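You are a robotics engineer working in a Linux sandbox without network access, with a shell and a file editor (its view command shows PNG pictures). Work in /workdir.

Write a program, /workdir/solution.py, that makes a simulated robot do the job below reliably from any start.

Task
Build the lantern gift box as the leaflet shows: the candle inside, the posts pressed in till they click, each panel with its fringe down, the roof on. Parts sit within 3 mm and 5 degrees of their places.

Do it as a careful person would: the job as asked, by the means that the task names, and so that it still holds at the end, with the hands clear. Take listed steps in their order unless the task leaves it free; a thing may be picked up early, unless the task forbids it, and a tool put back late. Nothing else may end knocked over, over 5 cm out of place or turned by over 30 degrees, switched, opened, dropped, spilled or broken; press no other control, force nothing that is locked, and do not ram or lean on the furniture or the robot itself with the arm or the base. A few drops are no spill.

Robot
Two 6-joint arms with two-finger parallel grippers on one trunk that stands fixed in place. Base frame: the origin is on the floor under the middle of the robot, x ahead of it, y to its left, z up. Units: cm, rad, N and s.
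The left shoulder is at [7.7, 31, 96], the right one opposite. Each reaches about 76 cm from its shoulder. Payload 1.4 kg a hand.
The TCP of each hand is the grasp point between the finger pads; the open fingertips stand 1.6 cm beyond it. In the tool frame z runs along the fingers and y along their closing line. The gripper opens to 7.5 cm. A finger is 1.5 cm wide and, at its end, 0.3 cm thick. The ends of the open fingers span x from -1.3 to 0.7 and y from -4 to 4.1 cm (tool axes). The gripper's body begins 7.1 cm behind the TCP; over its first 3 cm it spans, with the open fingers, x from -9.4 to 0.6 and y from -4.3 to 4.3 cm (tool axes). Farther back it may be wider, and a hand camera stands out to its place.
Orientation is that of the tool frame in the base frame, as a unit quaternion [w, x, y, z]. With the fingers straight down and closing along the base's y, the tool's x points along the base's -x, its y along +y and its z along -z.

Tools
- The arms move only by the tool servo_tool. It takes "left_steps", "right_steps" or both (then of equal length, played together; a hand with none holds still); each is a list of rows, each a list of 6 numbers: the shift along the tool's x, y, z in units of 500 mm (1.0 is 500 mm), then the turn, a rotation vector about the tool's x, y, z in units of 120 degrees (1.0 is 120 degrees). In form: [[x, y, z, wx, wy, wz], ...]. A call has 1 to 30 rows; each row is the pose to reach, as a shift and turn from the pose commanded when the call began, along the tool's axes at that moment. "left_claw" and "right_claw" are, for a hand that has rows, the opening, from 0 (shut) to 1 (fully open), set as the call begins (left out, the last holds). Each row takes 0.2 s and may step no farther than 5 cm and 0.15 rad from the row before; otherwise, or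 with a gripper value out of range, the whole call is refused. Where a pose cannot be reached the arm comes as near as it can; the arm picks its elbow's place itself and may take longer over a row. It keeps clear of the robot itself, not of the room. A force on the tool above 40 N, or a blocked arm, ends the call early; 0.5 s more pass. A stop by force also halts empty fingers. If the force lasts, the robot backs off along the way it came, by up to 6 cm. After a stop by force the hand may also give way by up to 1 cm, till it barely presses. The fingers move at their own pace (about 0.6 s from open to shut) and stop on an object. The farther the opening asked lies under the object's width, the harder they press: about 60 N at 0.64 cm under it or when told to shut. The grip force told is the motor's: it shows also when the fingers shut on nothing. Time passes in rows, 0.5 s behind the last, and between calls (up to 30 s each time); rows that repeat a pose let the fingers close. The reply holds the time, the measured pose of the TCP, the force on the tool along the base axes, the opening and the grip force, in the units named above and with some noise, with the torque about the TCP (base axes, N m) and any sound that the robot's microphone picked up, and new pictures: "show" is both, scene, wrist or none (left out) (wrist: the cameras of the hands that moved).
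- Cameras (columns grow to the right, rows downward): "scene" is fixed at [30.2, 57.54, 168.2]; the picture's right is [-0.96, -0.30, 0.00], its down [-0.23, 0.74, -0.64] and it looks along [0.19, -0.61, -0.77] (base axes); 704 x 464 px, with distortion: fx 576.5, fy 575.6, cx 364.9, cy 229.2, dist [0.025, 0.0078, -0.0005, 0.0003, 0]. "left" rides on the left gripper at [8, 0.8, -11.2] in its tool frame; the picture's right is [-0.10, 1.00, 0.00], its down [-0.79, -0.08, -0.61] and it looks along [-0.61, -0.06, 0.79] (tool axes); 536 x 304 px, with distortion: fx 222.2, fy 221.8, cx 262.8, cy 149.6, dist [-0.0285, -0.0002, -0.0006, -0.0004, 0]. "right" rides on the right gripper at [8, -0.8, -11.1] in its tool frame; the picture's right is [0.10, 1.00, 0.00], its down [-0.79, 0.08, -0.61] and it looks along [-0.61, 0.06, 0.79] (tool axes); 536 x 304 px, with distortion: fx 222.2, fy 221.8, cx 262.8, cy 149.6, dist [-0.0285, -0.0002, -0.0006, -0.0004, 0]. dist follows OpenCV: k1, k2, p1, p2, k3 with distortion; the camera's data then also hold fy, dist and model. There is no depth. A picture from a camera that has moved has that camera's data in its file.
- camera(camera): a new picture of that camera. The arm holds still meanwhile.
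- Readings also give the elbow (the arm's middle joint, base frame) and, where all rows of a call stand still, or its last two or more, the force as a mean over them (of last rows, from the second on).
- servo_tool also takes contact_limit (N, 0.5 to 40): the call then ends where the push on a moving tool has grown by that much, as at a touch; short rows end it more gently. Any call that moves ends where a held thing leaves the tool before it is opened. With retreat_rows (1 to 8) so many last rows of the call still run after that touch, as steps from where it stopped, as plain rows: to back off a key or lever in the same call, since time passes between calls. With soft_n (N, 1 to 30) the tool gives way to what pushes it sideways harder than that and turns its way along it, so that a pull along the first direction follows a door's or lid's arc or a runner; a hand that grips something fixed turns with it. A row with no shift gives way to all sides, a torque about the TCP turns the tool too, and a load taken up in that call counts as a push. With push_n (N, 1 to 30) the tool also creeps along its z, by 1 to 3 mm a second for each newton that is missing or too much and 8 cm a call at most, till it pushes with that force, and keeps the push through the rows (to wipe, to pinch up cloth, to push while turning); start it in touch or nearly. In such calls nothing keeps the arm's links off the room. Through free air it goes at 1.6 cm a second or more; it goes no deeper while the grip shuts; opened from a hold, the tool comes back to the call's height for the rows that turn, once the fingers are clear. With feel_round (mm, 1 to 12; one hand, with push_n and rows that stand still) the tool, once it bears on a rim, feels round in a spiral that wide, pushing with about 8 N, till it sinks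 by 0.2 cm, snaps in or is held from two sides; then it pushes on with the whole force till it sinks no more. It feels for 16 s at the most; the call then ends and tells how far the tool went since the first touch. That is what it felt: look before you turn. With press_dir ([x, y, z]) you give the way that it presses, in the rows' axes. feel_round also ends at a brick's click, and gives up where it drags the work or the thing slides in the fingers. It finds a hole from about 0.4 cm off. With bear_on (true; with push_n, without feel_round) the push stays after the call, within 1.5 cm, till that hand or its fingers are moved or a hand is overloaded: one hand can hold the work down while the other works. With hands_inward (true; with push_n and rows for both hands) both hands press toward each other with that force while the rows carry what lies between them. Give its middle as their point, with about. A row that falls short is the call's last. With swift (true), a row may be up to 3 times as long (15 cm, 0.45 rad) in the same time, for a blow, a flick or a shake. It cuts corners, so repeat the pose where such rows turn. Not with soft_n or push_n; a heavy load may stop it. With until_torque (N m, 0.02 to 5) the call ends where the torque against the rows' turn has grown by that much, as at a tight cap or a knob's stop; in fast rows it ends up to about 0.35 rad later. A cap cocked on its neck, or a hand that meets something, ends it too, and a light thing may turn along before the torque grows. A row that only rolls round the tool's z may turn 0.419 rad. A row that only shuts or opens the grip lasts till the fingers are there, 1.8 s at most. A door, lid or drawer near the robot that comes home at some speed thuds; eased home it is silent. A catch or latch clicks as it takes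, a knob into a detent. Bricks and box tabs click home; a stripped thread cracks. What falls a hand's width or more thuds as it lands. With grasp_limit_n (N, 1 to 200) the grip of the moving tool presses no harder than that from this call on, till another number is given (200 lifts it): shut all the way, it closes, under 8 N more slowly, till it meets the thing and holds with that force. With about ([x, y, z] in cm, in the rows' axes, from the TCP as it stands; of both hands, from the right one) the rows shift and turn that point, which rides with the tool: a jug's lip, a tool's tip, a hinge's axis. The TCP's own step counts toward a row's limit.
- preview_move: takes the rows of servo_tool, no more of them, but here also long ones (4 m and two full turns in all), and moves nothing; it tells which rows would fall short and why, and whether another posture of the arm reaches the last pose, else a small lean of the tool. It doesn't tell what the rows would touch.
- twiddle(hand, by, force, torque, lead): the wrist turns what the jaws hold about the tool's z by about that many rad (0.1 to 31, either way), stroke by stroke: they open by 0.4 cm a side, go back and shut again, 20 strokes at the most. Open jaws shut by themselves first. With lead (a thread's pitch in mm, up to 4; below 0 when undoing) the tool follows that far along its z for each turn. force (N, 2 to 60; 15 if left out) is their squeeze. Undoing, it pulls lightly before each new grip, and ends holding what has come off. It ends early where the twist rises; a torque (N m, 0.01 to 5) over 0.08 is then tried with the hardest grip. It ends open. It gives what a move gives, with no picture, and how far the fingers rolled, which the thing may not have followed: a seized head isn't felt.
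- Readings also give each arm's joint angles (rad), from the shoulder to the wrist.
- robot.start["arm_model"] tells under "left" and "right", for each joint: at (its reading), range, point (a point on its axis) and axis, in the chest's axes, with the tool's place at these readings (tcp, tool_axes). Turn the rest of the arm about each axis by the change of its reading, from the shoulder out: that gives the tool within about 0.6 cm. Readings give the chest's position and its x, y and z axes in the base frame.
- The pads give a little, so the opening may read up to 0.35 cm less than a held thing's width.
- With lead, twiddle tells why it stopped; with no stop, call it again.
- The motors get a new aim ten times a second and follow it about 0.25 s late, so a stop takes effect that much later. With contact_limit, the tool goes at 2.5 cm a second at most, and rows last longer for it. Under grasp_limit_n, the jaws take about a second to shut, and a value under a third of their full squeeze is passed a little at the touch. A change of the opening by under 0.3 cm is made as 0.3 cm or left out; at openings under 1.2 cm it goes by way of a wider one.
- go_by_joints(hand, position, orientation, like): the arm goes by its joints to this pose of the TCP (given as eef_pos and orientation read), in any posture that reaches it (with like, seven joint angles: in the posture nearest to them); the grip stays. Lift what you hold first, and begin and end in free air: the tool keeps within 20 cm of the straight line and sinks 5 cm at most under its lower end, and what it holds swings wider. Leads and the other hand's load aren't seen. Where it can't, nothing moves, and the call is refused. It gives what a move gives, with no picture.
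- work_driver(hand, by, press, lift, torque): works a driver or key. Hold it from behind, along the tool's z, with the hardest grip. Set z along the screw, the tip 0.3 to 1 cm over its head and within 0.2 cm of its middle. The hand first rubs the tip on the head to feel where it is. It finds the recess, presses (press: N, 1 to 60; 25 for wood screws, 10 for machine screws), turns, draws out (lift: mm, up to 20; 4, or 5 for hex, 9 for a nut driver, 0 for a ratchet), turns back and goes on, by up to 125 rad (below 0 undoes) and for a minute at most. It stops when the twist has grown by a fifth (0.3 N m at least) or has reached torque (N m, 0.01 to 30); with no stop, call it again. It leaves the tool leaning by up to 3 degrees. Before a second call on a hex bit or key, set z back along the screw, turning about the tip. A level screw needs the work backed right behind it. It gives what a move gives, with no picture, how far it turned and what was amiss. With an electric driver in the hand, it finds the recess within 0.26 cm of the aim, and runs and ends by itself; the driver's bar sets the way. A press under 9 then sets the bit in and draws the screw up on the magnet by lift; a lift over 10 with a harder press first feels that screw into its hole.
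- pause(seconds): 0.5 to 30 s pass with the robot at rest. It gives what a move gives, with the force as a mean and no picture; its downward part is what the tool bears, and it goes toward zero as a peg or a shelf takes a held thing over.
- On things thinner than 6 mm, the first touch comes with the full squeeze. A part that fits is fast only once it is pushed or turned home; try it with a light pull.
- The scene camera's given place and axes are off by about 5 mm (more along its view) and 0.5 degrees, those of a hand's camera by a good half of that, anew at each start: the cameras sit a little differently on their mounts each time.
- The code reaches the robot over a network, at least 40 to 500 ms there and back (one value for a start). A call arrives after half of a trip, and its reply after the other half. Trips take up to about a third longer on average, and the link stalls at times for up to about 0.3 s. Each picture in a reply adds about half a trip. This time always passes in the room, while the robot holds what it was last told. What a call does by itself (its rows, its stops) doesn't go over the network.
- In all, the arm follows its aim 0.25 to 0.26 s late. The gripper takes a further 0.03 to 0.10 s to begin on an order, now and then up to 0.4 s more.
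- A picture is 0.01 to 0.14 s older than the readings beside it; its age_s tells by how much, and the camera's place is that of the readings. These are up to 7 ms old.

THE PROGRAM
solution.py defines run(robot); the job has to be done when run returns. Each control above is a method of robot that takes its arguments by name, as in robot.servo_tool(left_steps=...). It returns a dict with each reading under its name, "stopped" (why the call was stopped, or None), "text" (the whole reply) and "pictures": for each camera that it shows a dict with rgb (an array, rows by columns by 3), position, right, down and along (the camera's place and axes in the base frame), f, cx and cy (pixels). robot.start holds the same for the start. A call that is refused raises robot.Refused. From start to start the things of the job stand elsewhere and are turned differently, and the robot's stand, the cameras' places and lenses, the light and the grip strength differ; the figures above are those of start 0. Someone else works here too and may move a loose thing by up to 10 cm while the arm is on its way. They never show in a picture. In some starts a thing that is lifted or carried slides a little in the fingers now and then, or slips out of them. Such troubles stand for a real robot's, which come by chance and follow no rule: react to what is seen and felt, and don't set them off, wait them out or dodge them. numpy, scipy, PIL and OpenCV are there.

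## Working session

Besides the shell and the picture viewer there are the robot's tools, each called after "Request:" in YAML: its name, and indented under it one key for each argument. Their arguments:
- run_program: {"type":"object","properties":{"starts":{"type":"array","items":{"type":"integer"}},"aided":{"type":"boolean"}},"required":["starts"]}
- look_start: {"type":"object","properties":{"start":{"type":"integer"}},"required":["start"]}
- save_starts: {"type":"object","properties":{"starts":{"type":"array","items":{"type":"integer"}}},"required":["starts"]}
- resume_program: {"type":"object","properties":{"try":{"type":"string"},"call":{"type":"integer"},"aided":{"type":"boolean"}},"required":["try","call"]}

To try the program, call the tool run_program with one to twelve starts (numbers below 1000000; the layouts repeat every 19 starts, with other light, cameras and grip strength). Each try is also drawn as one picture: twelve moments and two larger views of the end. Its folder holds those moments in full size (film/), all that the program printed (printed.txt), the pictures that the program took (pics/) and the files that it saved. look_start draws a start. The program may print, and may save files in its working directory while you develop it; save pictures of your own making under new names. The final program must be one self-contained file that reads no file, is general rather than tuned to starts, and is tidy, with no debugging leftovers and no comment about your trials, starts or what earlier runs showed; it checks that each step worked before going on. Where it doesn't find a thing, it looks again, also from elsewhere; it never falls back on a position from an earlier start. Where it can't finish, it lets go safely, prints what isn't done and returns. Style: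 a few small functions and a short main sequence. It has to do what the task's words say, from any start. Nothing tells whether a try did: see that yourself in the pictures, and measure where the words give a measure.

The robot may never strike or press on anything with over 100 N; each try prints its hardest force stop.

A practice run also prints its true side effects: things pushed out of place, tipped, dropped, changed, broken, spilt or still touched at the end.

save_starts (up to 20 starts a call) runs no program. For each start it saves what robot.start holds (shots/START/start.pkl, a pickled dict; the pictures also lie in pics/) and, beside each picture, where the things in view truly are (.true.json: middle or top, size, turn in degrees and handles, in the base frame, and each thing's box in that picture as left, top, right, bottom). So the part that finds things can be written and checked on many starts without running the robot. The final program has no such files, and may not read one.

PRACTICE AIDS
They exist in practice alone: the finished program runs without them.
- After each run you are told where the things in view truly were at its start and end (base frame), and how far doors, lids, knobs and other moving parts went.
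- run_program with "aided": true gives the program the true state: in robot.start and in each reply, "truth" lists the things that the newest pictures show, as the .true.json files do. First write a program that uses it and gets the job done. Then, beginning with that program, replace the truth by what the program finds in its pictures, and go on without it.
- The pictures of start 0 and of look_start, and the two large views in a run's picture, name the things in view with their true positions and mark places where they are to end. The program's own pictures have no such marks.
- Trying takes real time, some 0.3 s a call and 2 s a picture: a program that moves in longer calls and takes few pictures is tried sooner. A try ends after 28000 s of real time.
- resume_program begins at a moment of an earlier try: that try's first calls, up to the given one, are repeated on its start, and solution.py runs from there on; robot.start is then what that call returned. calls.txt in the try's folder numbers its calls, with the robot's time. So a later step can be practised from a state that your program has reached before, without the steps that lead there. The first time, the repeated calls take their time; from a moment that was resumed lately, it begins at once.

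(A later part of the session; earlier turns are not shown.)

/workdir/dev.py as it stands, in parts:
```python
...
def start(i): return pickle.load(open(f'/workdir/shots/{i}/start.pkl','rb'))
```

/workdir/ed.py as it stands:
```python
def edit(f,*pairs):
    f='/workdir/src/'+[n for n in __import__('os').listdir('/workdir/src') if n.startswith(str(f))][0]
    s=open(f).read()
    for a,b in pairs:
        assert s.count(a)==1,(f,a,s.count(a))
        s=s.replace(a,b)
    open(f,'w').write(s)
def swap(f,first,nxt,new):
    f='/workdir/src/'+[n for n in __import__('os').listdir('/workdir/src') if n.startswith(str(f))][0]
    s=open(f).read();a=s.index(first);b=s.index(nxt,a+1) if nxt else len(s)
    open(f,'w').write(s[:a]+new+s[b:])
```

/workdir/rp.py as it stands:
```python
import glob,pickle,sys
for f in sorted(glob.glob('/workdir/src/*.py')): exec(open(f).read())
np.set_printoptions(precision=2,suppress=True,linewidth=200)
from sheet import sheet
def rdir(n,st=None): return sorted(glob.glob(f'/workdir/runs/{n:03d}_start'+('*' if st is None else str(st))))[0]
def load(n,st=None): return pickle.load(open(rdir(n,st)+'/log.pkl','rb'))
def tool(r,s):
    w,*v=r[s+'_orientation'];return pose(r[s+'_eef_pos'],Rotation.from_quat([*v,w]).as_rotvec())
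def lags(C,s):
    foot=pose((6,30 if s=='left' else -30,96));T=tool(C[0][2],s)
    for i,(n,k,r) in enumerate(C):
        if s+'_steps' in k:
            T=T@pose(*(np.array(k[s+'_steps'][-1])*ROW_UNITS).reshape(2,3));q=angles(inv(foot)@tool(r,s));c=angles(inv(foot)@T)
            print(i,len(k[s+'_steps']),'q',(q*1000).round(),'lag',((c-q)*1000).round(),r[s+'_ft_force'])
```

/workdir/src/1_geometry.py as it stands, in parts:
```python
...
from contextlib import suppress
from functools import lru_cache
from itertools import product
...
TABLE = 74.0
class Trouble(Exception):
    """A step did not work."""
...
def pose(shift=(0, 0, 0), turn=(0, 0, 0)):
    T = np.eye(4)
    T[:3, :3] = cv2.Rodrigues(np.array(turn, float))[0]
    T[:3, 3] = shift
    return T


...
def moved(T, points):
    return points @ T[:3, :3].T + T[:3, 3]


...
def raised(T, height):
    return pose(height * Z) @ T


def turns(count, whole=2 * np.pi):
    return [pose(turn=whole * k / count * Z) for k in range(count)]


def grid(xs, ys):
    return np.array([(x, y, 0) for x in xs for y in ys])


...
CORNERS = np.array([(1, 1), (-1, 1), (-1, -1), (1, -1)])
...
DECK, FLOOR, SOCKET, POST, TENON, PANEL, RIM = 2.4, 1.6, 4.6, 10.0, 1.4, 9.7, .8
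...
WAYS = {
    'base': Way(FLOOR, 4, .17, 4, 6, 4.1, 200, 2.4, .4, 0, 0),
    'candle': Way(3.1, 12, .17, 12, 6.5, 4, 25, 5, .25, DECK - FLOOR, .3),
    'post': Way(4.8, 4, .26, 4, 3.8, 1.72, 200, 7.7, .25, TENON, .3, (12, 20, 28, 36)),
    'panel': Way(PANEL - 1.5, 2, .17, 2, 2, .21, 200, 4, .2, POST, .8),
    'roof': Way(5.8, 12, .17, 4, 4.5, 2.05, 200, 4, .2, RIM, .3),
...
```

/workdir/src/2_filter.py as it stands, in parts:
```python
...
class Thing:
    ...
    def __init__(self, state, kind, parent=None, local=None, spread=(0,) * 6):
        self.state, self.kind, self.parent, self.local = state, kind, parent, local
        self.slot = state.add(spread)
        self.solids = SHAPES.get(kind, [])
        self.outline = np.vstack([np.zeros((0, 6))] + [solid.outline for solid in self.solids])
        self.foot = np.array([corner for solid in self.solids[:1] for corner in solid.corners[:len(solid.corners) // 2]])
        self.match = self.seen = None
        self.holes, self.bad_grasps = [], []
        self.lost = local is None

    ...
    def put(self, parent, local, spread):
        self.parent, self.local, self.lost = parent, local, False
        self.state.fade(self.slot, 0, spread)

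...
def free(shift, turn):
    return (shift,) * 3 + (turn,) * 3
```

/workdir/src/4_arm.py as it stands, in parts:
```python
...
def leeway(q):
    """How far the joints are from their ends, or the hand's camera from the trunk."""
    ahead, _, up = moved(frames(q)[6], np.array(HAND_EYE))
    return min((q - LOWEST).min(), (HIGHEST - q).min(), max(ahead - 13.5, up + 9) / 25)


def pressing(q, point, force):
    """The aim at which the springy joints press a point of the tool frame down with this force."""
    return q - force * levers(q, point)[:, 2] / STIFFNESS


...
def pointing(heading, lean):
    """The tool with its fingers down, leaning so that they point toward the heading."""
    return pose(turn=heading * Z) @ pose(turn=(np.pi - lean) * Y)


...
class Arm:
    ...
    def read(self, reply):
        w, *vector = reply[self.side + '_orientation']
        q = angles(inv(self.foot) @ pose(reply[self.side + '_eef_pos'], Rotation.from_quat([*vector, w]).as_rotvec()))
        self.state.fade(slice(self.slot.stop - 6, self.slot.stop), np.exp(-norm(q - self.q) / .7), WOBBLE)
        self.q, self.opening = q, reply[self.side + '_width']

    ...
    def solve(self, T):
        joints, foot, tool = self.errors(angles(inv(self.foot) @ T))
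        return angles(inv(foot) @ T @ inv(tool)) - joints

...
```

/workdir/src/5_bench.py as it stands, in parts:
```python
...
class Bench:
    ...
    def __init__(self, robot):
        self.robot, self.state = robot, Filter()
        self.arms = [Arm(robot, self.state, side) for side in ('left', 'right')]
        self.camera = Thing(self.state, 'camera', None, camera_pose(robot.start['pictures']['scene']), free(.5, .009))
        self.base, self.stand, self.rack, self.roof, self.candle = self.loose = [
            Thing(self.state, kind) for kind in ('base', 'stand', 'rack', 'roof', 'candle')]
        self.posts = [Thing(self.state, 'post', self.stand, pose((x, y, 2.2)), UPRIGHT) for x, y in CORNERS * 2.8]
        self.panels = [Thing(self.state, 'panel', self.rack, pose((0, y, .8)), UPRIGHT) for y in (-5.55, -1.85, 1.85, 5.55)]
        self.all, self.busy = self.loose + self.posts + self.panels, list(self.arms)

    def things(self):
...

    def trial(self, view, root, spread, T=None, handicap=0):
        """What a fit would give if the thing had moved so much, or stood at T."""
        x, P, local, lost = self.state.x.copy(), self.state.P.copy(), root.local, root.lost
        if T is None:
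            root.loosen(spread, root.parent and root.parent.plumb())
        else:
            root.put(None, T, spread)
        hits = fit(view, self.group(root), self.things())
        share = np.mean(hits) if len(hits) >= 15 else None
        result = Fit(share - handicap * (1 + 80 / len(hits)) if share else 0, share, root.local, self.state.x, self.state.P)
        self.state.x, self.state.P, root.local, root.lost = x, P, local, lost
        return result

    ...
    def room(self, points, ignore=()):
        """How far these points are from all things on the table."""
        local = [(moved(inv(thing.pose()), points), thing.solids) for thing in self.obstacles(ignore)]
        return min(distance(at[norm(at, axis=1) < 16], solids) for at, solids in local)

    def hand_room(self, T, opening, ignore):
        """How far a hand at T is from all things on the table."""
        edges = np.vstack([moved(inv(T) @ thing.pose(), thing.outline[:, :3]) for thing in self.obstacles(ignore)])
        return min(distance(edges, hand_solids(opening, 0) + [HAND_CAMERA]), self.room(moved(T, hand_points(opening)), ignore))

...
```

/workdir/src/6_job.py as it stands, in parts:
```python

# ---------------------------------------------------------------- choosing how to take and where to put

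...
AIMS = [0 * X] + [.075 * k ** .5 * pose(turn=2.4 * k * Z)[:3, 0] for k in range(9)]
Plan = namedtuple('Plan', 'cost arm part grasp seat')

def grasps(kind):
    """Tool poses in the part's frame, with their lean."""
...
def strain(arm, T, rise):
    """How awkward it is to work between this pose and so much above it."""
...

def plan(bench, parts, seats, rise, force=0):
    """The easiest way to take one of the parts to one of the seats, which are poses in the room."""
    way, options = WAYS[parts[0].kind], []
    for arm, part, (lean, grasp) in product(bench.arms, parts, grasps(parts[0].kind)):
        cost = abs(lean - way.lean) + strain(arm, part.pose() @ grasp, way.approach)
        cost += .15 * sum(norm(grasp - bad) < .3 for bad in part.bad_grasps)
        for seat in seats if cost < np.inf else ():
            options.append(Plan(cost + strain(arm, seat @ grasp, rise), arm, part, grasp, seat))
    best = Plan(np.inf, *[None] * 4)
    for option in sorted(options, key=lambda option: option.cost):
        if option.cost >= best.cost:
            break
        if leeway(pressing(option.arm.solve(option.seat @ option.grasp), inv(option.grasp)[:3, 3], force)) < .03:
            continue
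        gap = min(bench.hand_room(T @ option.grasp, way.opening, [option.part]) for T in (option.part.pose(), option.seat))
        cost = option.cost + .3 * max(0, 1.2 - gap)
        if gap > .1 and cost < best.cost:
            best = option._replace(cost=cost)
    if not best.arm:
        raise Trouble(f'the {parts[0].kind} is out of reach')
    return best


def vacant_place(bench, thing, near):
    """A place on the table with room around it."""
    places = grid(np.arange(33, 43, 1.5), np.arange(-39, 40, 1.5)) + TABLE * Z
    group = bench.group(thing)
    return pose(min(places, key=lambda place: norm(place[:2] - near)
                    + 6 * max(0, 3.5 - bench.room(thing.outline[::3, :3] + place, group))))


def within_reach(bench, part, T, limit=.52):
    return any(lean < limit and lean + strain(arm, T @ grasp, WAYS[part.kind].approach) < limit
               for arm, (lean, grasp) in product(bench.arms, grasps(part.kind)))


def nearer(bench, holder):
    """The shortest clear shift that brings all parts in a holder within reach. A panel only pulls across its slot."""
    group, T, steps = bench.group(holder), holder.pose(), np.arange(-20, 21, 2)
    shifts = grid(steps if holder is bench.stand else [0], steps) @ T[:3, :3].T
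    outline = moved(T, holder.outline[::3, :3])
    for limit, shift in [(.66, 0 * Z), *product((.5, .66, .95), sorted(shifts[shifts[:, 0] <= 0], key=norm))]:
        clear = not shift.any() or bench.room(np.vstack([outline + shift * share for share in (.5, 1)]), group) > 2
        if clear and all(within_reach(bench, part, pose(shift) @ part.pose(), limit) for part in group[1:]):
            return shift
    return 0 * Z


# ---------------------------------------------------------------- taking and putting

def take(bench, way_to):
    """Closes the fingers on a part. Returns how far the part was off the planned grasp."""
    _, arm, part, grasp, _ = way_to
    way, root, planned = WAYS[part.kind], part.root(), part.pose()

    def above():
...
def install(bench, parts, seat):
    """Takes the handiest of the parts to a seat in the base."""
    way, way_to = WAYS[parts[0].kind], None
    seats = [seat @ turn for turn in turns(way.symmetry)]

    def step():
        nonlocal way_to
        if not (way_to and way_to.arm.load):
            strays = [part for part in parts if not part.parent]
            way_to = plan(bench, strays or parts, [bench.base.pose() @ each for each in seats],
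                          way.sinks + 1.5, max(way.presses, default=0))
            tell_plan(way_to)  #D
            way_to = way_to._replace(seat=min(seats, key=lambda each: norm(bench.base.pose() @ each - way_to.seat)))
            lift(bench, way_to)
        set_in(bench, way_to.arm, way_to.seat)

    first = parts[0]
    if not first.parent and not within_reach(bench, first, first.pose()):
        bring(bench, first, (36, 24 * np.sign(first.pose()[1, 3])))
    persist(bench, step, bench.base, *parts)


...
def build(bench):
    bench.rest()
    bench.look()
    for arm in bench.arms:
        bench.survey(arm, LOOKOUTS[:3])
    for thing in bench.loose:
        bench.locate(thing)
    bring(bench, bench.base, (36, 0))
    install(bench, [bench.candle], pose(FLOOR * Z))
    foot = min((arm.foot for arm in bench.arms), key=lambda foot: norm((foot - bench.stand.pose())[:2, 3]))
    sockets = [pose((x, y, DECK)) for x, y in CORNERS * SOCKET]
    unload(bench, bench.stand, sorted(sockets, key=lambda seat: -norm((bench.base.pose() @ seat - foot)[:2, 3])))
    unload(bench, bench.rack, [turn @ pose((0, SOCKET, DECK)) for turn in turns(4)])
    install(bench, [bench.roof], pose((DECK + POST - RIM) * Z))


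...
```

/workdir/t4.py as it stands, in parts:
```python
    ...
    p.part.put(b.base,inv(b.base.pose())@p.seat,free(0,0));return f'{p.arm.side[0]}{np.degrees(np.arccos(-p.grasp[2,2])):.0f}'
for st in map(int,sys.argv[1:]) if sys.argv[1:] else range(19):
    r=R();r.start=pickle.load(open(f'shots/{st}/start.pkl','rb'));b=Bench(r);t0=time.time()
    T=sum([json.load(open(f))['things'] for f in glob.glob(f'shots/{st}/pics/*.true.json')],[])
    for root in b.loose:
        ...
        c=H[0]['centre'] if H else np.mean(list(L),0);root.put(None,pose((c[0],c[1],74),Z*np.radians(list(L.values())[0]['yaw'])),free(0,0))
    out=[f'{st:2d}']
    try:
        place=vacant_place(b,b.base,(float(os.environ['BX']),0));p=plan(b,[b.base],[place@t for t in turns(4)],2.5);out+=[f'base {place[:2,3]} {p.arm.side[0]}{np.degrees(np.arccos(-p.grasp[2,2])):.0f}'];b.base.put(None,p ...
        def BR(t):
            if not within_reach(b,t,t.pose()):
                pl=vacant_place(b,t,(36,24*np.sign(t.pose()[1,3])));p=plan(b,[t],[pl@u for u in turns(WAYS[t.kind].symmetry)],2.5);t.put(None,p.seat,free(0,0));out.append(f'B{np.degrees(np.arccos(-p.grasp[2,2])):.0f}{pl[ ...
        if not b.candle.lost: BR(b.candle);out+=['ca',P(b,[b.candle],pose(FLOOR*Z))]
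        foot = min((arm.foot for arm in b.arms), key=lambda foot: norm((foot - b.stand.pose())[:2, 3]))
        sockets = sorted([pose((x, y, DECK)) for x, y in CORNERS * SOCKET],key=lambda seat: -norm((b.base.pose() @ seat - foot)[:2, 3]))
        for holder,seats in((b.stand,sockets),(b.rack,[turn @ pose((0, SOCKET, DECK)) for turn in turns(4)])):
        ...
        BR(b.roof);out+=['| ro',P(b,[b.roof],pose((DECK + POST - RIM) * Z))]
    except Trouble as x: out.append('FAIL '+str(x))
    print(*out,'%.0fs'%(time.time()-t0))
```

```bash
cd /workdir && python3 - <<'E'
from ed import *
edit(6,('''def within_reach(bench, part, T, limit=.52):
    return any(lean < limit and lean + strain(arm, T @ grasp, WAYS[part.kind].approach) < limit
               for arm, (lean, grasp) in product(bench.arms, grasps(part.kind)))
''','''def within_reach(arm, part, shift=0 * Z, limit=.52):
    T = pose(shift) @ part.pose()
    return any(lean < limit and lean + strain(arm, T @ grasp, WAYS[part.kind].approach) < limit
               for lean, grasp in grasps(part.kind))
'''),
("within_reach(bench, part, pose(shift) @ part.pose(), limit)","within_reach(bench.nearest(holder), part, shift, limit)"),
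("within_reach(bench, first, first.pose())","within_reach(bench.nearest(first), first)"),
("    foot = min((arm.foot for arm in bench.arms), key=lambda foot: norm((foot - bench.stand.pose())[:2, 3]))\n","    foot = bench.nearest(bench.stand).foot\n"))
edit(5,('''    def trial(''','''    def nearest(self, thing):
        return min(self.arms, key=lambda arm: norm((thing.pose() - arm.foot)[:2, 3]))

    def trial('''))
s=open('t4.py').read()
s=s.replace("within_reach(b,t,t.pose())","within_reach(b.nearest(t),t)")
s=s.replace("shots/{st}/start.pkl","shots/{st%19}/start.pkl").replace("shots/{st}/pics","shots/{st%19}/pics")
s=s.replace("    out=[f'{st:2d}']","""    out=[f'{st:2d}']
    if st>=100:
        rng=np.random.default_rng(st)
        RG=dict(base=(36,68,-8,24,180,0,8.2),stand=(38,64,-26,3,30,-90,6.3),rack=(41,60,12,32,35,-90,7.6),roof=(34,66,-45,-5,180,0,8.5),candle=(33,68,-12,48,180,0,3))
        while True:
            Q={k:(rng.uniform(*v[:2]),rng.uniform(*v[2:4]),np.radians(v[5]+rng.uniform(-v[4],v[4]))) for k,v in RG.items()}
            if all(np.hypot(Q[a][0]-Q[c][0],Q[a][1]-Q[c][1])>RG[a][6]+RG[c][6]+1.2 for a in Q for c in Q if a<c): break
        for root in b.loose: x,y,a=Q[root.kind];root.put(None,pose((x,y,74),Z*a),free(0,0))
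        out+=[' '.join(f'{k[:2]}{v[0]:.0f},{v[1]:.0f}' for k,v in Q.items()),'>']""")
s=s.replace("f'base {place[:2,3]} ","f'{place[:2,3].astype(int)} ")
open('t4.py','w').write(s)
E
(BX=36 python3 t4.py 0 7 12 13 14 15 18 $(seq 100 115) > v/p1.txt 2>&1 &  BX=36 python3 t4.py $(seq 116 139) > v/p2.txt 2>&1; wait); cat v/p1.txt v/p2.txt | cut -c1-200
```

```text
 0 [36  0] r10 B45[36 24] ca l10 | st r15 r15 r15 r20 | ra D[-2  1]10 l15 l15 l15 l10 | ro r15 5s
 7 [34  1] r10 ca l20 | st r20 r25 r35 l45 | ra l10 l10 l10 l10 | ro r10 6s
12 [36 -1] r10 B35[36 24] ca l10 | st r15 r20 r20 r30 | ra l10 l10 l20 l20 B45[ 36 -24] | ro r10 6s
13 [36  0] l10 ca l20 | st D[-11  -7]50 r25 r30 r35 D[9 6]45 r45 | ra l15 l15 l10 l10 | ro r10 7s
14 [36  0] l10 B45[36 24] ca l10 | st r20 r15 r25 r30 | ra l15 l15 l10 l30 | ro r10 5s
15 [36  0] l10 ca l10 | st r20 r20 r35 r35 | ra l10 l15 l15 l10 | ro r10 5s
18 [34  0] r55 ca r10 | st r15 r15 r15 r15 | ra l10 l10 l20 l30 B30[ 33 -31] | ro r10 5s
100 ba63,18 st62,-18 ra45,14 ro57,-43 ca58,43 > [36 -6] l25 ca l20 | st D[-6 -2]30 r15 r25 r25 D[4 2]25 r25 | ra l35 l30 l10 l15 | ro r20 3s
101 ba45,-4 st62,-5 ra53,30 ro35,-34 ca37,9 > [36 -6] r10 ca l10 | st D[-10  -9]40 r15 r15 r25 D[8 8]35 r35 | ra D[-4  0]10 l15 l35 l30 D[2 0]10 l10 | ro r10 6s
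102 ba41,3 st58,2 ra54,22 ro48,-44 ca37,-9 > [36  6] l10 ca r10 | st D[-6  3]35 l25 l20 r35 D[ 5 -2]30 l30 | ra D[-4 -1]10 l10 l10 l20 D[2 1]10 l10 | ro r15 7s
103 ba63,-8 st44,-8 ra46,19 ro50,-26 ca62,8 > [33  4] r35 B40[34 25] ca l10 | st r15 r15 r15 r15 | ra l10 l10 l10 l10 | ro r10 6s
104 ba64,16 st46,-6 ra51,29 ro35,-35 ca43,42 > [36 10] l35 ca l10 | st l20 r20 r15 r20 | ra l10 l10 l10 l25 | ro r25 4s
105 ba42,8 st56,-7 ra60,31 ro45,-23 ca54,13 > [36  0] l10 ca l15 | st r20 r30 r30 r55 | ra D[-9  3]10 l10 l15 l20 D[ 8 -3]10 l10 | ro r10 7s
106 ba65,1 st57,-25 ra53,14 ro37,-33 ca58,40 > [36  0] r50 ca l20 | st r15 r15 r25 r25 | ra l15 l15 l20 l25 | ro r10 3s
107 ba57,7 st57,-12 ra49,32 ro60,-36 ca34,-6 > [36 10] l20 ca l10 | st D[-7 -1]20 r35 r20 r20 D[5 1]15 r15 | ra l10 l10 l10 l10 | ro r25 5s
108 ba66,7 st45,2 ra46,21 ro63,-39 ca43,43 > [ 36 -13] l40 ca l20 | st r15 r20 r20 l15 | ra l30 r45 l40 l30 B35[ 36 -31] | ro r10 5s
109 ba61,22 st61,-10 ra43,16 ro52,-41 ca64,38 > [36 -1] l10 B35[36 25] ca l10 | st D[-11  -3]35 r15 r15 r20 D[9 3]25 r25 | ra l20 l10 l10 l20 | ro r10 6s
110 ba66,17 st52,1 ra48,26 ro43,-31 ca61,-6 > [33  0] l40 B40[ 34 -15] ca r10 | st l20 l20 l35 r25 | ra l15 l10 l10 l10 | ro r10 5s
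111 ba64,-2 st43,-24 ra43,20 ro59,-37 ca46,38 > [36  0] r40 ca l10 | st r15 r15 r15 r15 | ra l10 l15 l15 l10 | ro r20 4s
112 ba40,19 st38,-24 ra57,17 ro57,-43 ca67,36 > [36  0] l10 B40[36 24] ca l10 | st r15 r15 r15 r15 | ra D[-8  2]10 l10 l15 l15 D[ 6 -1]10 l10 | ro r20 5s
113 ba45,2 st59,-24 ra54,31 ro35,-16 ca40,48 > [36  7] l10 ca l10 | st r30 r20 r30 r35 | ra D[-4  1]10 l10 l10 l15 D[2 0]10 l10 | ro r20 4s
114 ba41,23 st40,-14 ra59,15 ro64,-32 ca68,41 > [36  4] l10 B45[36 24] ca l10 | st r20 r15 r15 r15 | ra D[-11   6]10 l10 l10 l15 D[ 9 -5]10 l10 B35[ 33 -31] | ro r10 6s
115 ba44,14 st49,-16 ra60,31 ro40,-31 ca59,10 > [36  0] l10 B30[36 24] ca l10 | st r15 r15 r15 r15 | ra D[-8 -6]15 l10 l15 l20 D[7 4]10 l10 | ro r10 6s
116 ba39,6 st53,-5 ra47,31 ro61,-42 ca63,-10 > [36  0] l10 B55[ 36 -24] ca r10 | st r20 r20 r30 l50 | ra l10 l10 l15 l15 | ro r25 6s
117 ba49,-7 st39,-21 ra57,31 ro58,-42 ca36,37 > [36  0] r10 ca l10 | st r15 r15 r15 r15 | ra D[-6  2]10 l10 l15 l20 D[ 4 -1]10 l10 | ro r20 4s
118 ba53,4 st41,-9 ra49,30 ro57,-35 ca64,28 > [36  6] l10 B35[36 24] ca l10 | st l15 r15 r15 r15 | ra l10 l10 l10 l15 | ro r15 6s
119 ba44,2 st55,-13 ra43,29 ro42,-41 ca50,41 > [36  0] r10 ca l10 | st r15 r20 r25 r30 | ra l10 l10 l15 l15 | ro r10 4s
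120 ba51,-5 st53,-25 ra57,27 ro63,-45 ca66,9 > [36  0] r10 B45[36 24] ca l10 | st r15 r15 r15 r20 | ra D[-8  2]10 l15 l15 l15 D[ 6 -1]10 l10 B35[ 36 -24] | ro r10 6s
121 ba36,0 st58,-15 ra56,26 ro56,-39 ca64,40 > [36  0] l10 B35[36 24] ca l10 | st r20 r20 r30 r30 | ra D[-6  2]10 l15 l15 l15 D[ 4 -1]10 l10 | ro r15 6s
122 ba52,11 st38,-13 ra56,32 ro65,-30 ca34,8 > [37 22] l10 ca l10 | st l20 l30 l25 r25 | ra l10 l15 l40 FAIL the panel is out of reach 6s
123 ba67,9 st56,-22 ra50,22 ro40,-25 ca41,1 > [33 12] l45 ca l10 | st r35 r20 r15 r30 | ra l10 l10 l10 l15 | ro r20 5s
124 ba61,17 st57,-7 ra44,24 ro45,-32 ca68,3 > [36  0] l25 B55[33 25] ca l15 | st D[-5 -3]25 r15 r25 r25 D[4 2]20 r20 | ra l10 l15 l15 l10 | ro r10 6s
125 ba65,-4 st62,-26 ra45,16 ro48,-44 ca43,46 > [36  0] r45 ca l10 | st D[-7  4]25 r15 r20 r25 D[ 5 -3]20 r20 | ra l15 l10 l10 l15 | ro r10 5s
126 ba66,14 st44,-2 ra47,29 ro58,-30 ca62,34 > [36 13] l40 B30[33 27] ca l10 | st l15 l20 l20 r15 | ra l10 l10 l10 l10 | ro r30 6s
127 ba62,10 st48,-23 ra60,31 ro36,-36 ca36,42 > [36  0] l30 ca l10 | st r15 r15 r15 r15 | ra D[-10   2]10 l10 l10 l20 D[ 8 -2]10 l15 | ro r10 5s
128 ba66,16 st61,-0 ra48,23 ro38,-20 ca67,-12 > [36  4] l40 B45[ 34 -37] ca r10 | st D[-6  0]40 l25 r40 FAIL the post is out of reach 7s
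129 ba49,4 st39,-12 ra57,32 ro37,-39 ca43,23 > [34  4] l10 ca l10 | st r20 r15 r15 r15 | ra D[-5 -3]10 l10 l10 l20 D[3 2]10 l10 | ro r10 5s
130 ba40,5 st47,-23 ra49,25 ro61,-41 ca58,48 > [36  0] l10 ca l25 | st r15 r15 r15 r15 | ra l15 l15 l10 l10 | ro r25 4s
131 ba45,3 st60,-6 ra49,24 ro55,-40 ca56,9 > [36  0] l10 ca l25 | st D[-8 -3]35 r15 r25 r25 D[6 2]50 l50 | ra l15 l10 l10 l15 | ro r15 4s
132 ba66,14 st41,-16 ra55,32 ro65,-23 ca50,12 > [36  1] l55 ca l10 | st r15 r15 r15 r15 | ra D[-3  2]10 l10 l10 l20 D[ 2 -1]10 l15 B35[ 36 -34] | ro r10 5s
133 ba68,-3 st47,-10 ra45,30 ro62,-34 ca56,38 > [36  6] l60 ca l15 | st r25 r15 r15 r15 | ra l10 l10 l10 l10 B30[ 36 -25] | ro r15 5s
134 ba52,4 st61,-24 ra50,32 ro45,-13 ca65,7 > [34  9] l10 B45[36 24] ca l10 | st r30 r25 r35 r35 | ra l10 l10 l10 l10 | ro r20 5s
135 ba64,21 st40,2 ra44,20 ro36,-32 ca64,41 > FAIL the base is out of reach 1s
136 ba67,11 st42,-26 ra46,29 ro46,-6 ca33,20 > [36  0] l40 ca l10 | st r15 r15 r15 r15 | ra l15 l10 l10 l15 | ro r10 5s
137 ba41,8 st63,-4 ra41,30 ro43,-36 ca63,47 > [36  0] l10 B35[33 22] ca l10 | st D[-13  -7]50 r15 r15 r25 D[11  6]40 r40 | ra l10 l10 l15 l15 | ro r10 6s
138 ba46,-1 st60,-20 ra48,23 ro47,-30 ca62,42 > [36  0] r10 B30[34 22] ca l10 | st r30 r20 r40 r40 | ra l10 l10 l15 l15 | ro r10 7s
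139 ba36,14 st58,2 ra54,22 ro44,-23 ca48,47 > [36  0] l10 ca l10 | st D[-4  4]35 l15 l25 r55 D[ 2 -3]45 r50 | ra D[-4  0]10 l10 l15 l20 D[2 0]10 l10 | ro r10 6s
```

```bash
cd /workdir && python3 - <<'E'
from ed import *
edit(1,("from functools","from copy import deepcopy\nfrom functools"))
edit(2,("self.holes, self.bad_grasps = [], []","self.holes, self.bad_grasps, self.drawn = [], [], 0 * Z"))
swap(6,'def plan(','# -------','''def plan(bench, parts, seats, rise, force=0):
    """The easiest way to take one of the parts to one of the seats, which are poses in the room."""
    way, options = WAYS[parts[0].kind], []
    for arm, (lean, grasp) in product(bench.arms, grasps(parts[0].kind)):
        takes = [strain(arm, part.pose() @ grasp, way.approach) + .15 * sum(norm(grasp - bad) < .3 for bad in part.bad_grasps)
                 for part in parts]
        for seat in seats if min(takes) < np.inf else ():
            cost = abs(lean - way.lean) + strain(arm, seat @ grasp, rise)
            options += [Plan(cost + extra, arm, part, grasp, seat) for part, extra in zip(parts, takes)]
    best = Plan(np.inf, *[None] * 4)
    for option in sorted(options, key=lambda option: option.cost):
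        if option.cost >= best.cost:
            break
        if leeway(pressing(option.arm.solve(option.seat @ option.grasp), inv(option.grasp)[:3, 3], force)) < .03:
            continue
        gap = min(bench.hand_room(T @ option.grasp, way.opening, [option.part]) for T in (option.part.pose(), option.seat))
        cost = option.cost + .3 * max(0, 1.2 - gap)
        if gap > .1 and cost < best.cost:
            best = option._replace(cost=cost)
    if not best.arm:
        raise Trouble(f'the {parts[0].kind} is out of reach')
    return best


def plan_move(bench, thing, place):
    return plan(bench, [thing], [place @ turn for turn in turns(WAYS[thing.kind].symmetry)], 2.5)


def plan_drag(bench, holder, shift):
    handle = bench.contents(holder)[0]
    return plan(bench, [handle], [pose(shift) @ handle.pose()], WAYS[handle.kind].approach)


def plan_install(bench, parts, seat):
    """As plan, with the seat in the base's frame."""
    way, base = WAYS[parts[0].kind], bench.base.pose()
    way_to = plan(bench, parts, [base @ seat @ turn for turn in turns(way.symmetry)], way.sinks + 1.5, max(way.presses, default=0))
    return way_to._replace(seat=inv(base) @ way_to.seat)


def vacant_places(bench, thing, near):
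    """Places on the table with room around them, the nearest first."""
    group, places = bench.group(thing), []
    spots = grid(np.arange(33, 43, 1.5), np.arange(-39, 40, 1.5)) + TABLE * Z
    rooms = np.array([bench.room(thing.outline[::3, :3] + spot, group) for spot in spots])
    for i in np.argsort(norm(spots[:, :2] - near, axis=1) + 6 * np.maximum(0, 3.5 - rooms)):
        if rooms[i] > 1 and all(norm(spots[i] - place[:3, 3]) > 5 for place in places):
            places.append(pose(spots[i]))
    return places


def free_seats(bench, holder):
    """The seats for what is left in a holder. Posts go into the far sockets first."""
    seats = [turn @ pose((SOCKET * (holder is bench.stand), SOCKET, DECK)) for turn in turns(4)]
    taken = [part.local[:3, 3] for part in bench.contents(bench.base)]
    if holder is bench.stand:
        seats.sort(key=lambda seat: -norm((bench.base.pose() @ seat - bench.nearest(holder).foot)[:2, 3]))
    return [seat for seat in seats if all(norm(seat[:3, 3] - at) > 1 for at in taken)]


def takeable(bench, holder):
    """The front part stays till last in a holder that has been drawn near, to push it back by."""
    handle, *others = bench.contents(holder)
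    return others if others and holder.drawn.any() else [handle] + others


def way_back(holder):
    return -holder.drawn * (1 - 2 / norm(holder.drawn)) if norm(holder.drawn) > 3.5 else 0 * Z


def rehearse(bench, holder, shift, limit):
    """The cost of the hardest move in emptying a holder after this shift, as long as it is under the limit."""
    bench, holder = deepcopy((bench, holder), {id(bench.robot): None})
    worst, outline = 0, moved(holder.pose(), holder.outline[::3, :3])
    if shift.any() and bench.room(np.vstack([outline + shift / 2, outline + shift * 1.1]), bench.group(holder)) < 1.5:
        return np.inf
    with suppress(Trouble):
        while bench.contents(holder) and worst < limit:
            shift = way_back(holder) if len(bench.contents(holder)) == 1 else shift
            if shift.any():
                worst = max(worst, plan_drag(bench, holder, shift).cost - .25)
                holder.local, holder.drawn, shift = pose(shift) @ holder.local, holder.drawn + shift, 0 * Z
            way_to = plan_install(bench, takeable(bench, holder), free_seats(bench, holder)[0])
            way_to.part.parent, way_to.part.local, worst = bench.base, way_to.seat, max(worst, way_to.cost)
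        return worst
    return np.inf


def easiest(choices, cost):
    """The first choice that costs little, or else the cheapest, with its cost. Later choices have to be clearly better."""
    best = (np.inf, None)
    for choice in choices:
        limit = best[0] - .06
        price = cost(choice, limit)
        best = (price, choice) if price < limit else best
        if best[0] < EASY:
            break
    return best


def best_shift(bench, holder):
    """How to draw a holder near, with the cost of emptying it then. A panel only pulls across its slot."""
    T = holder.pose()
    if holder is bench.rack:
        directions = [-T[:3, 1] * np.sign(T[0, 1])]
    else:
        directions = [pose(turn=angle * Z)[:3, 0] for angle in np.radians([215, 145, 180, 260, 100])]
    shifts = [0 * Z] + [length * direction for length, direction in product((3.5, 6, 9, 12, 16), directions)]
    return easiest(shifts, lambda shift, limit: rehearse(bench, holder, shift, limit))


def work_place(bench):
    """Where the base should stand for the work to be easy."""
    def cost(place, limit):
        model = deepcopy(bench, {id(bench.robot): None})
        with suppress(Trouble):
            way_to = plan_move(model, model.base, place)
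            model.base.local, worst = way_to.seat, way_to.cost - .6
            for holder in (model.stand, model.rack):
                worst = max(worst, best_shift(model, holder)[0]) if worst < limit else worst
                for part, seat in zip(model.contents(holder), free_seats(model, holder)):
                    part.parent, part.local = model.base, seat
            return worst
        return np.inf

    return easiest(vacant_places(bench, bench.base, (36, 0))[:8], cost)


''')
edit(6,("Plan = namedtuple","EASY = .5\nPlan = namedtuple"))
edit(5,('''    def nearest(''','''    def contents(self, holder):
        """What stands in a holder, from front to back."""
        return sorted(self.group(holder)[1:], key=lambda part: part.pose()[0, 3])

    def nearest('''))
s=open('t4.py').read()
a=s.index("def P(");b=s.index("for st in")
s=s[:a]+'''deg=lambda p:f'{p.arm.side[0]}{np.degrees(np.arccos(-p.grasp[2,2])):.0f}'
def P(b,parts,seat):
    p=plan_install(b,parts,seat);p.part.put(b.base,p.seat,free(0,0));return deg(p)+('!' if p.cost>.6 else '')
'''+s[b:]
a=s.index("        place=vacant_place");b=s.index("    except Trouble")
s=s[:a]+'''        c,place=work_place(b)
        if place is None: raise Trouble('no place')
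        p=plan_move(b,b.base,place);out+=[f'{place[:2,3].astype(int)} {c:.2f} {deg(p)}'];b.base.put(None,p.seat,free(0,0))
        for holder in(b.stand,b.rack):
            out+=['|']
            while b.contents(holder):
                shift=best_shift(b,holder)[1] if len(b.contents(holder))>1 else way_back(holder)
                if shift is None: raise Trouble('no shift')
                if shift.any():
                    p=plan_drag(b,holder,shift);holder.put(None,pose(shift)@holder.pose(),free(0,0));out.append(f'D{shift[:2].round().astype(int)}{deg(p)}');holder.drawn=holder.drawn+shift
                out.append(P(b,takeable(b,holder),free_seats(b,holder)[0]))
'''+s[b:]
open('t4.py','w').write(s)
E
(timeout 560 python3 t4.py $(seq 0 18) > v/p1.txt 2>&1 &  timeout 560 python3 -u t4.py 100 101 102 105 108 110 116 122 123 128 131 135 137 138 139 > v/p2.txt 2>&1; wait); cat v/p1.txt v/p2.txt | cut -c1-200
```

```text
 0 [36  0] 0.28 r10 | r15 r15 r15 r20 | D[-3  2]l10 l15 l15 l10 l10 7s
 1 [36 -1] 0.34 l10 | r15 r15 r15 r15 | D[-6  2]l10 l20 l20 l15 D[ 4 -1]l10 l10 8s
 2 FAIL no place 53s
 3 [36  0] 0.28 l10 | r15 r15 r20 r20 | D[-11   4]l10 l10 l10 l15 D[ 9 -3]l10 l15 8s
 4 [34  0] 0.30 l15 | r15 r15 r15 r25 | l15 l10 l10 l15 6s
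 5 [33 30] 0.19 l25 | l15 l15 l15 l15 | l10 l10 l10 l10 14s
 6 [36  0] 0.28 l10 | r15 r15 r15 r15 | l10 l15 l15 l10 7s
 7 [37 12] 0.48 l10 | l25 r25 r35 r35 | l10 l10 l10 l10 13s
 8 [36  0] 0.28 l10 | r15 r15 r20 r25 | l15 l10 l10 l15 6s
 9 [36  0] 0.29 l50 | r15 r15 r15 r20 | l15 l15 l10 l10 6s
10 [33  0] 0.33 l10 | r15 r15 r20 r25 | l10 l10 l15 l15 6s
11 [36  0] 0.27 l15 | r15 r15 r20 r25 | l15 l10 l10 l15 6s
12 [36 -1] 0.34 r10 | r15 r20 r20 r30 | l10 l10 l20 l20 5s
13 [33  4] 0.68 r10 | D[-16   0]r50 l20 r25 r30! D[14  0]r45 r40! | l10 l10 l10 l10 115s
14 [36  0] 0.49 l10 | D[-3 16]r35 l20 l20 l30 D[  2 -14]l35 r15 | l15 l15 l10 l30 12s
15 [36  0] 0.42 l10 | r20 r20 r35 r35 | l10 l15 l15 l10 6s
16 [36  0] 0.46 r10 | r15 r15 r15 r15 | D[-9  2]l10 l10 l10 l15 D[ 7 -2]l10 l15 9s
17 [36  0] 0.44 l20 | r15 r15 r15 r15 | D[-6 -2]l10 l15 l20 l30 D[4 1]l10 l10 8s
18 [34  0] 0.49 r55 | r15 r15 r15 r15 | l10 l10 l20 l30 6s
100 ba63,18 st62,-18 ra45,14 ro57,-43 ca58,43 > [36 -6] 0.50 l25 | r25 r25 r40 r40 | D[-5 -3]l10 r20 l30 l10 D[4 2]l10 l15 6s
101 ba45,-4 st62,-5 ra53,30 ro35,-34 ca37,9 > [36 -6] 0.65 r10 | D[-10  -7]r40 r15 r20 r30 D[8 6]r35 r35 | D[-3  0]l10 l15 l35! D[-3  0]l10 l30 D[5 0]l10 l10 113s
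102 ba41,3 st58,2 ra54,22 ro48,-44 ca37,-9 > [36  6] 0.37 l10 | D[-10  -7]r35 r25 r15 r20 D[8 6]r30 r30 | D[-3 -1]l10 l10 l10 l25 l10 22s
105 ba42,8 st56,-7 ra60,31 ro45,-23 ca54,13 > [33  4] 0.49 l10 | r20 r30 r35 r40 | D[-8  3]l10 l10 l10 l20 D[ 7 -2]l10 l10 11s
108 ba66,7 st45,2 ra46,21 ro63,-39 ca43,43 > [ 36 -13] 0.69 l40 | r15 r20 r20 l15 | D[-16   2]l10 l30 D[-3  1]l10 r30 r35 D[17 -3]l10 l30 38s
110 ba66,17 st52,1 ra48,26 ro43,-31 ca61,-6 > [33  0] 0.29 l40 | D[-3  2]r25 l15 l25 l25 l15 | l15 l10 l10 l10 9s
116 ba39,6 st53,-5 ra47,31 ro61,-42 ca63,-10 > [36  0] 0.27 l10 | D[-2 -9]r35 r15 r20 r20 D[1 7]r15 r15 | l10 l10 l15 l15 11s
122 ba52,11 st38,-13 ra56,32 ro65,-30 ca34,8 > [33 25] 0.45 l10 | D[-5  3]r15 l15 l15 l20 D[ 3 -2]r15 r30 | D[-6 -1]l10 l10 l10 l15 D[4 1]l10 l10 19s
123 ba67,9 st56,-22 ra50,22 ro40,-25 ca41,1 > [33 12] 0.48 l45 | r35 r20 r15 r30 | l10 l10 l10 l15 7s
128 ba66,16 st61,-0 ra48,23 ro38,-20 ca67,-12 > [33 36] 0.50 l40 | D[-10   7]l40 l15 l25 l25 D[ 8 -6]l35 l35 | l10 l10 l10 l15 86s
131 ba45,3 st60,-6 ra49,24 ro55,-40 ca56,9 > [33 -4] 0.40 l10 | D[-10  -7]r35 r15 r15 r15 D[8 6]r25 r25 | l20 l10 l10 l25 35s
135 ba64,21 st40,2 ra44,20 ro36,-32 ca64,41 > [33 34] 0.19 l25 | l15 l15 l15 l15 | l10 l10 l10 l10 8s
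137 ba41,8 st63,-4 ra41,30 ro43,-36 ca63,47 > [36  0] 0.51 l10 | D[-13  -9]l50 r15 r15 r20 D[11  8]r40 r40 | l10 l10 l15 l15 130s
138 ba46,-1 st60,-20 ra48,23 ro47,-30 ca62,42 > [36  0] 0.50 r10 | r30 r20 r40 r40 | l10 l10 l15 l15 6s
```

```bash
cd /workdir && cat > src/6_plan.py <<'E'


# ---------------------------------------------------------------- choosing how to take and where to put

ORDER = ('candle', 'stand', 'rack', 'roof')
SEATS = {'candle': [pose(FLOOR * Z)], 'roof': [pose((DECK + POST - RIM) * Z)],
         'stand': [pose((x, y, DECK)) for x, y in CORNERS * SOCKET], 'rack': [turn @ pose((0, SOCKET, DECK)) for turn in turns(4)]}
EASY = .5
Plan = namedtuple('Plan', 'cost arm part grasp seat action', defaults=[None] * 5)


def grasps(kind):
    """Tool poses in the part's frame, with their lean."""
    way = WAYS[kind]
    for turn, lean in product(turns(way.headings), np.radians(range(5, 62, 5))):
        if kind == 'base':
            for side in (4.25, -4.25):
                yield lean, turn @ pose((0, side, way.grip)) @ pointing(0, lean) @ pose((-.5 * np.sin(lean), 0, -1.6))
        else:
            yield lean, turn @ pose(way.grip * Z) @ pointing(0, lean)


def strain(arm, T, rise):
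    """How awkward it is to work between this pose and so much above it."""
    postures = [arm.solve(T), arm.solve(raised(T, rise))]
    spare = min(map(leeway, postures))
    if spare < .03:
        return np.inf
    return 2 * max(0, .15 - spare) + max(0, .95 - min(q[2] for q in postures)) + .05 * abs(postures[0][5])


def plan(bench, parts, seats, rise, force=0):
    """The easiest way to take one of the parts to one of the seats, which are poses in the room."""
    way, options, best = WAYS[parts[0].kind], [], Plan(np.inf)
    for arm, (lean, grasp) in product(bench.arms, grasps(parts[0].kind)):
        takes = [strain(arm, part.pose() @ grasp, way.approach) + .15 * sum(norm(grasp - bad) < .3 for bad in part.bad_grasps)
                 for part in parts]
        for seat in seats if min(takes) < np.inf else ():
            cost = abs(lean - way.lean) + strain(arm, seat @ grasp, rise)
            options += [Plan(cost + extra, arm, part, grasp, seat) for part, extra in zip(parts, takes)]
    for option in sorted(options, key=lambda option: option.cost):
        if option.cost >= best.cost:
            break
        if leeway(pressing(option.arm.solve(option.seat @ option.grasp), inv(option.grasp)[:3, 3], force)) < .03:
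            continue
        gap = min(bench.hand_room(T @ option.grasp, way.opening, [option.part]) for T in (option.part.pose(), option.seat))
        cost = option.cost + .3 * max(0, 1.2 - gap)
        if gap > .1 and cost < best.cost:
            best = option._replace(cost=cost)
    if not best.arm:
        raise Trouble(f'the {parts[0].kind} is out of reach')
    return best


def next_seat(bench, source):
    """The next free seat for a source's parts, in the base's frame. Posts go into the far sockets first."""
    taken = [part.local[:3, 3] for part in bench.contents(bench.base)]
    seats = [seat for seat in SEATS[source.kind] if all(norm(seat[:3, 3] - at) > 1 for at in taken)]
    far = max(seats, key=lambda seat: norm((bench.base.pose() @ seat - bench.nearest(source).foot)[:2, 3]))
    return far if source is bench.stand else seats[0]


def next_move(bench, source, place=None):
    """The move that takes a source to a place, or else the next one that its parts need.

    A holder is dragged by its front part, which then stays in it till last, to push it back by.
    """
    stored, way = bench.contents(source), WAYS[source.parts[0].kind]
    strays = [part for part in source.parts if not part.parent]
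    if len(stored) == 1 and not strays and norm(source.drawn) > 3.5:
        place = pose(source.drawn * (2 / norm(source.drawn) - 1)) @ source.pose()
    if place is not None and stored:
        move = plan(bench, stored[:1], [place @ stored[0].local], way.approach)
        return move._replace(cost=move.cost - .25, action=drag)
    if place is not None:
        move = plan(bench, [source], [place @ turn for turn in turns(way.symmetry)], 2.5)
        return move._replace(cost=move.cost - .6, action=carry)
    seats = [bench.base.pose() @ next_seat(bench, source) @ turn for turn in turns(way.symmetry)]
    parts = strays or stored[int(source.drawn.any()):] or stored
    move = plan(bench, parts, seats, way.sinks + 1.5, max(way.presses, default=0))
    return move._replace(seat=inv(bench.base.pose()) @ move.seat, action=install)


def vacant_places(bench, thing, near):
    """Places on the table with room around them, the nearest first."""
    group, places = bench.group(thing), []
    spots = grid(np.arange(33, 43, 1.5), np.arange(-39, 40, 1.5)) + TABLE * Z
    rooms = np.array([bench.room(thing.outline[::3, :3] + spot, group) for spot in spots])
    for i in np.argsort(norm(spots[:, :2] - near, axis=1) + 6 * np.maximum(0, 3.5 - rooms)):
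        if rooms[i] > 1 and all(norm(spots[i] - place[:3, 3]) > 5 for place in places):
            places.append(pose(spots[i]))
    return places


def detours(bench, source):
    """Where a source may be put to make the work easier, with what that counts. A panel only pulls across its slot."""
    T = source.pose()
    if source is bench.base:
        yield from ((0, place) for place in vacant_places(bench, source, (36, 0))[:7])
        return
    yield 0, None
    if source in source.parts:
        yield from ((.1, place) for place in vacant_places(bench, source, (36, bench.nearest(source).foot[1, 3] * .8))[:5])
    elif len(bench.contents(source)) > 1:
        directions = ([-T[:3, 1] * np.sign(T[0, 1])] if source is bench.rack
                      else [pose(turn=angle * Z)[:3, 0] for angle in np.radians([215, 145, 180, 260, 100])])
        for length, direction in product((4, 7, 10, 14), directions):
            sweep = [moved(pose(share * length * direction) @ T, source.outline[::3, :3]) for share in (.5, 1.1)]
            if bench.room(np.vstack(sweep), bench.group(source)) > 1.5:
                yield .03 + .008 * length, pose(length * direction) @ T


def rehearse(model, kind, place, limit):
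    """Plays a source's moves through on a model. Returns the cost of the hardest one, and the model."""
    source, worst = getattr(model, kind), 0
    while worst < limit and (place is not None or model.left(source)):
        move, place = next_move(model, source, place), None
        worst, change = max(worst, move.cost), move.seat @ inv(move.part.pose())
        if move.action is install:
            move.part.parent, move.part.local = model.base, move.seat
        else:
            source.local, source.drawn = change @ source.local, source.drawn + change[:3, 3]
    for later in ORDER if kind == 'base' else ():
        if worst < limit:
            cost, _, model = easiest(model, later, limit)
            worst = max(worst, cost)
    return worst, model


def easiest(bench, kind, limit=np.inf):
    """The first detour that makes the work easy, or else the best one: its cost, its place and the model after it."""
    best = None
    for extra, place in detours(bench, getattr(bench, kind)):
        with suppress(Trouble):
            cost, model = rehearse(deepcopy(bench, {id(bench.robot): None}), kind, place, limit - extra)
            if cost + extra < limit:
                best, limit = (cost + extra, place, model), cost + extra - .04
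        if limit < EASY:
            break
    if not best:
        raise Trouble(f'the {kind} is out of reach')
    return best
E
python3 - <<'E'
from ed import *
import os
s=open('src/6_job.py').read()
s=s[s.index("# ---------------------------------------------------------------- taking and putting"):]
open('src/7_job.py','w').write('\n\n'+s);os.remove('src/6_job.py')
edit(7,("taking and putting\n\n","""taking and putting

GRIPPED = (.07, .015, .07, .004, .015, .01)
AIMS = [0 * X] + [.075 * k ** .5 * pose(turn=2.4 * k * Z)[:3, 0] for k in range(9)]


"""))
edit(2,("self.holes, self.bad_grasps, self.drawn = [], [], 0 * Z","self.parts, self.holes, self.bad_grasps, self.drawn = [self], [], [], 0 * Z"))
edit(5,('''        self.all, self.busy = self.loose + self.posts + self.panels, list(self.arms)
''','''        self.stand.parts, self.rack.parts, self.base.parts = self.posts, self.panels, []
        self.all, self.busy = self.loose + self.posts + self.panels, list(self.arms)
'''),
('''    def nearest(''','''    def left(self, source):
        return [part for part in source.parts if part.parent is not self.base]

    def nearest('''))
edit(6,("stored, way = bench.contents(source), WAYS[source.parts[0].kind]\n","stored, way = bench.contents(source), WAYS[(source.parts + [source])[0].kind]\n"))
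E
cat src/7_job.py | sed -n 1,75p
```

```text
# ---------------------------------------------------------------- taking and putting

GRIPPED = (.07, .015, .07, .004, .015, .01)
AIMS = [0 * X] + [.075 * k ** .5 * pose(turn=2.4 * k * Z)[:3, 0] for k in range(9)]


def take(bench, way_to):
    """Closes the fingers on a part. Returns how far the part was off the planned grasp."""
    _, arm, part, grasp, _ = way_to
    way, root, planned = WAYS[part.kind], part.root(), part.pose()

    def above():
        if root.lost or norm(part.pose()[:3, 3] - planned[:3, 3]) > 4:
            raise Trouble(f'the {root.kind} has moved')
        return raised(part.pose() @ grasp, way.approach)

    arm.grip(way.opening)
    bench.travel(arm, above())
    bench.look(arm)
    bench.align(arm, above, way.tolerance)
    if not root.seen:
        root.lost = True
    arm.line(raised(above(), -way.approach - (part is bench.base)))
    bench.look(arm)
    if part is bench.base:
        arm.line(arm.pose())
    if root.lost or norm((inv(arm.pose()) @ part.pose() @ grasp)[:2, 3]) > 3 * way.tolerance:
        part.bad_grasps.append(grasp)
        raise Trouble(f'the {part.kind} is not between the fingers')
    arm.grip(0, way.squeeze)
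    off = twist(inv(arm.pose()) @ part.pose() @ grasp)
    say('  took', part.kind, arm.opening, off * [1, 1, 1, 57, 57, 57])  #D
    if abs(arm.opening - way.width) > min(.35, .6 * way.width):
        part.bad_grasps.append(grasp)
        raise Trouble(f'the fingers missed the {part.kind}')
    return pose(off[:3] * (1, 0, 1), off[3:] * Y)


def lift(bench, way_to):
    _, arm, part, grasp, _ = way_to
    off = take(bench, way_to)
    part.holes += [(part.parent, part.local)] if part.parent else []
    part.put(arm, off @ inv(grasp), free(0, 0))
    part.loosen(GRIPPED, arm.plumb())
    arm.load = part
    arm.line(raised(part.pose() @ grasp, 2.5), step=1)
    bench.look(arm)


def withdraw(arm, way):
    arm.load = None
    arm.grip(way.opening)
    arm.line(raised(arm.pose(), way.approach + 1))


def put_down(bench, arm, place):
    """Stands the load on the table."""
    part, tool = arm.load, place @ inv(arm.held())
    tool = raised(tool, -part.outline[:, 2].min() if part.kind == 'post' else 0)
    bench.travel(arm, raised(tool, 2.5))
    arm.settle(raised(tool, 1.2), .4)
    arm.line(raised(tool, -.8))
    T = part.pose()
    part.put(None, pose((*T[:2, 3], TABLE), yaw(T) * Z), flat(.4, .04))
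    withdraw(arm, WAYS[part.kind])
    bench.look(arm)


def drag(bench, handle, shift):
    """Slides a holder over the table by one of the parts that stand in it. Returns how far it went."""
    holder, way = handle.parent, WAYS[handle.kind]
    way_to = plan(bench, [handle], [pose(shift) @ handle.pose()], way.approach)
    take(bench, way_to)
```

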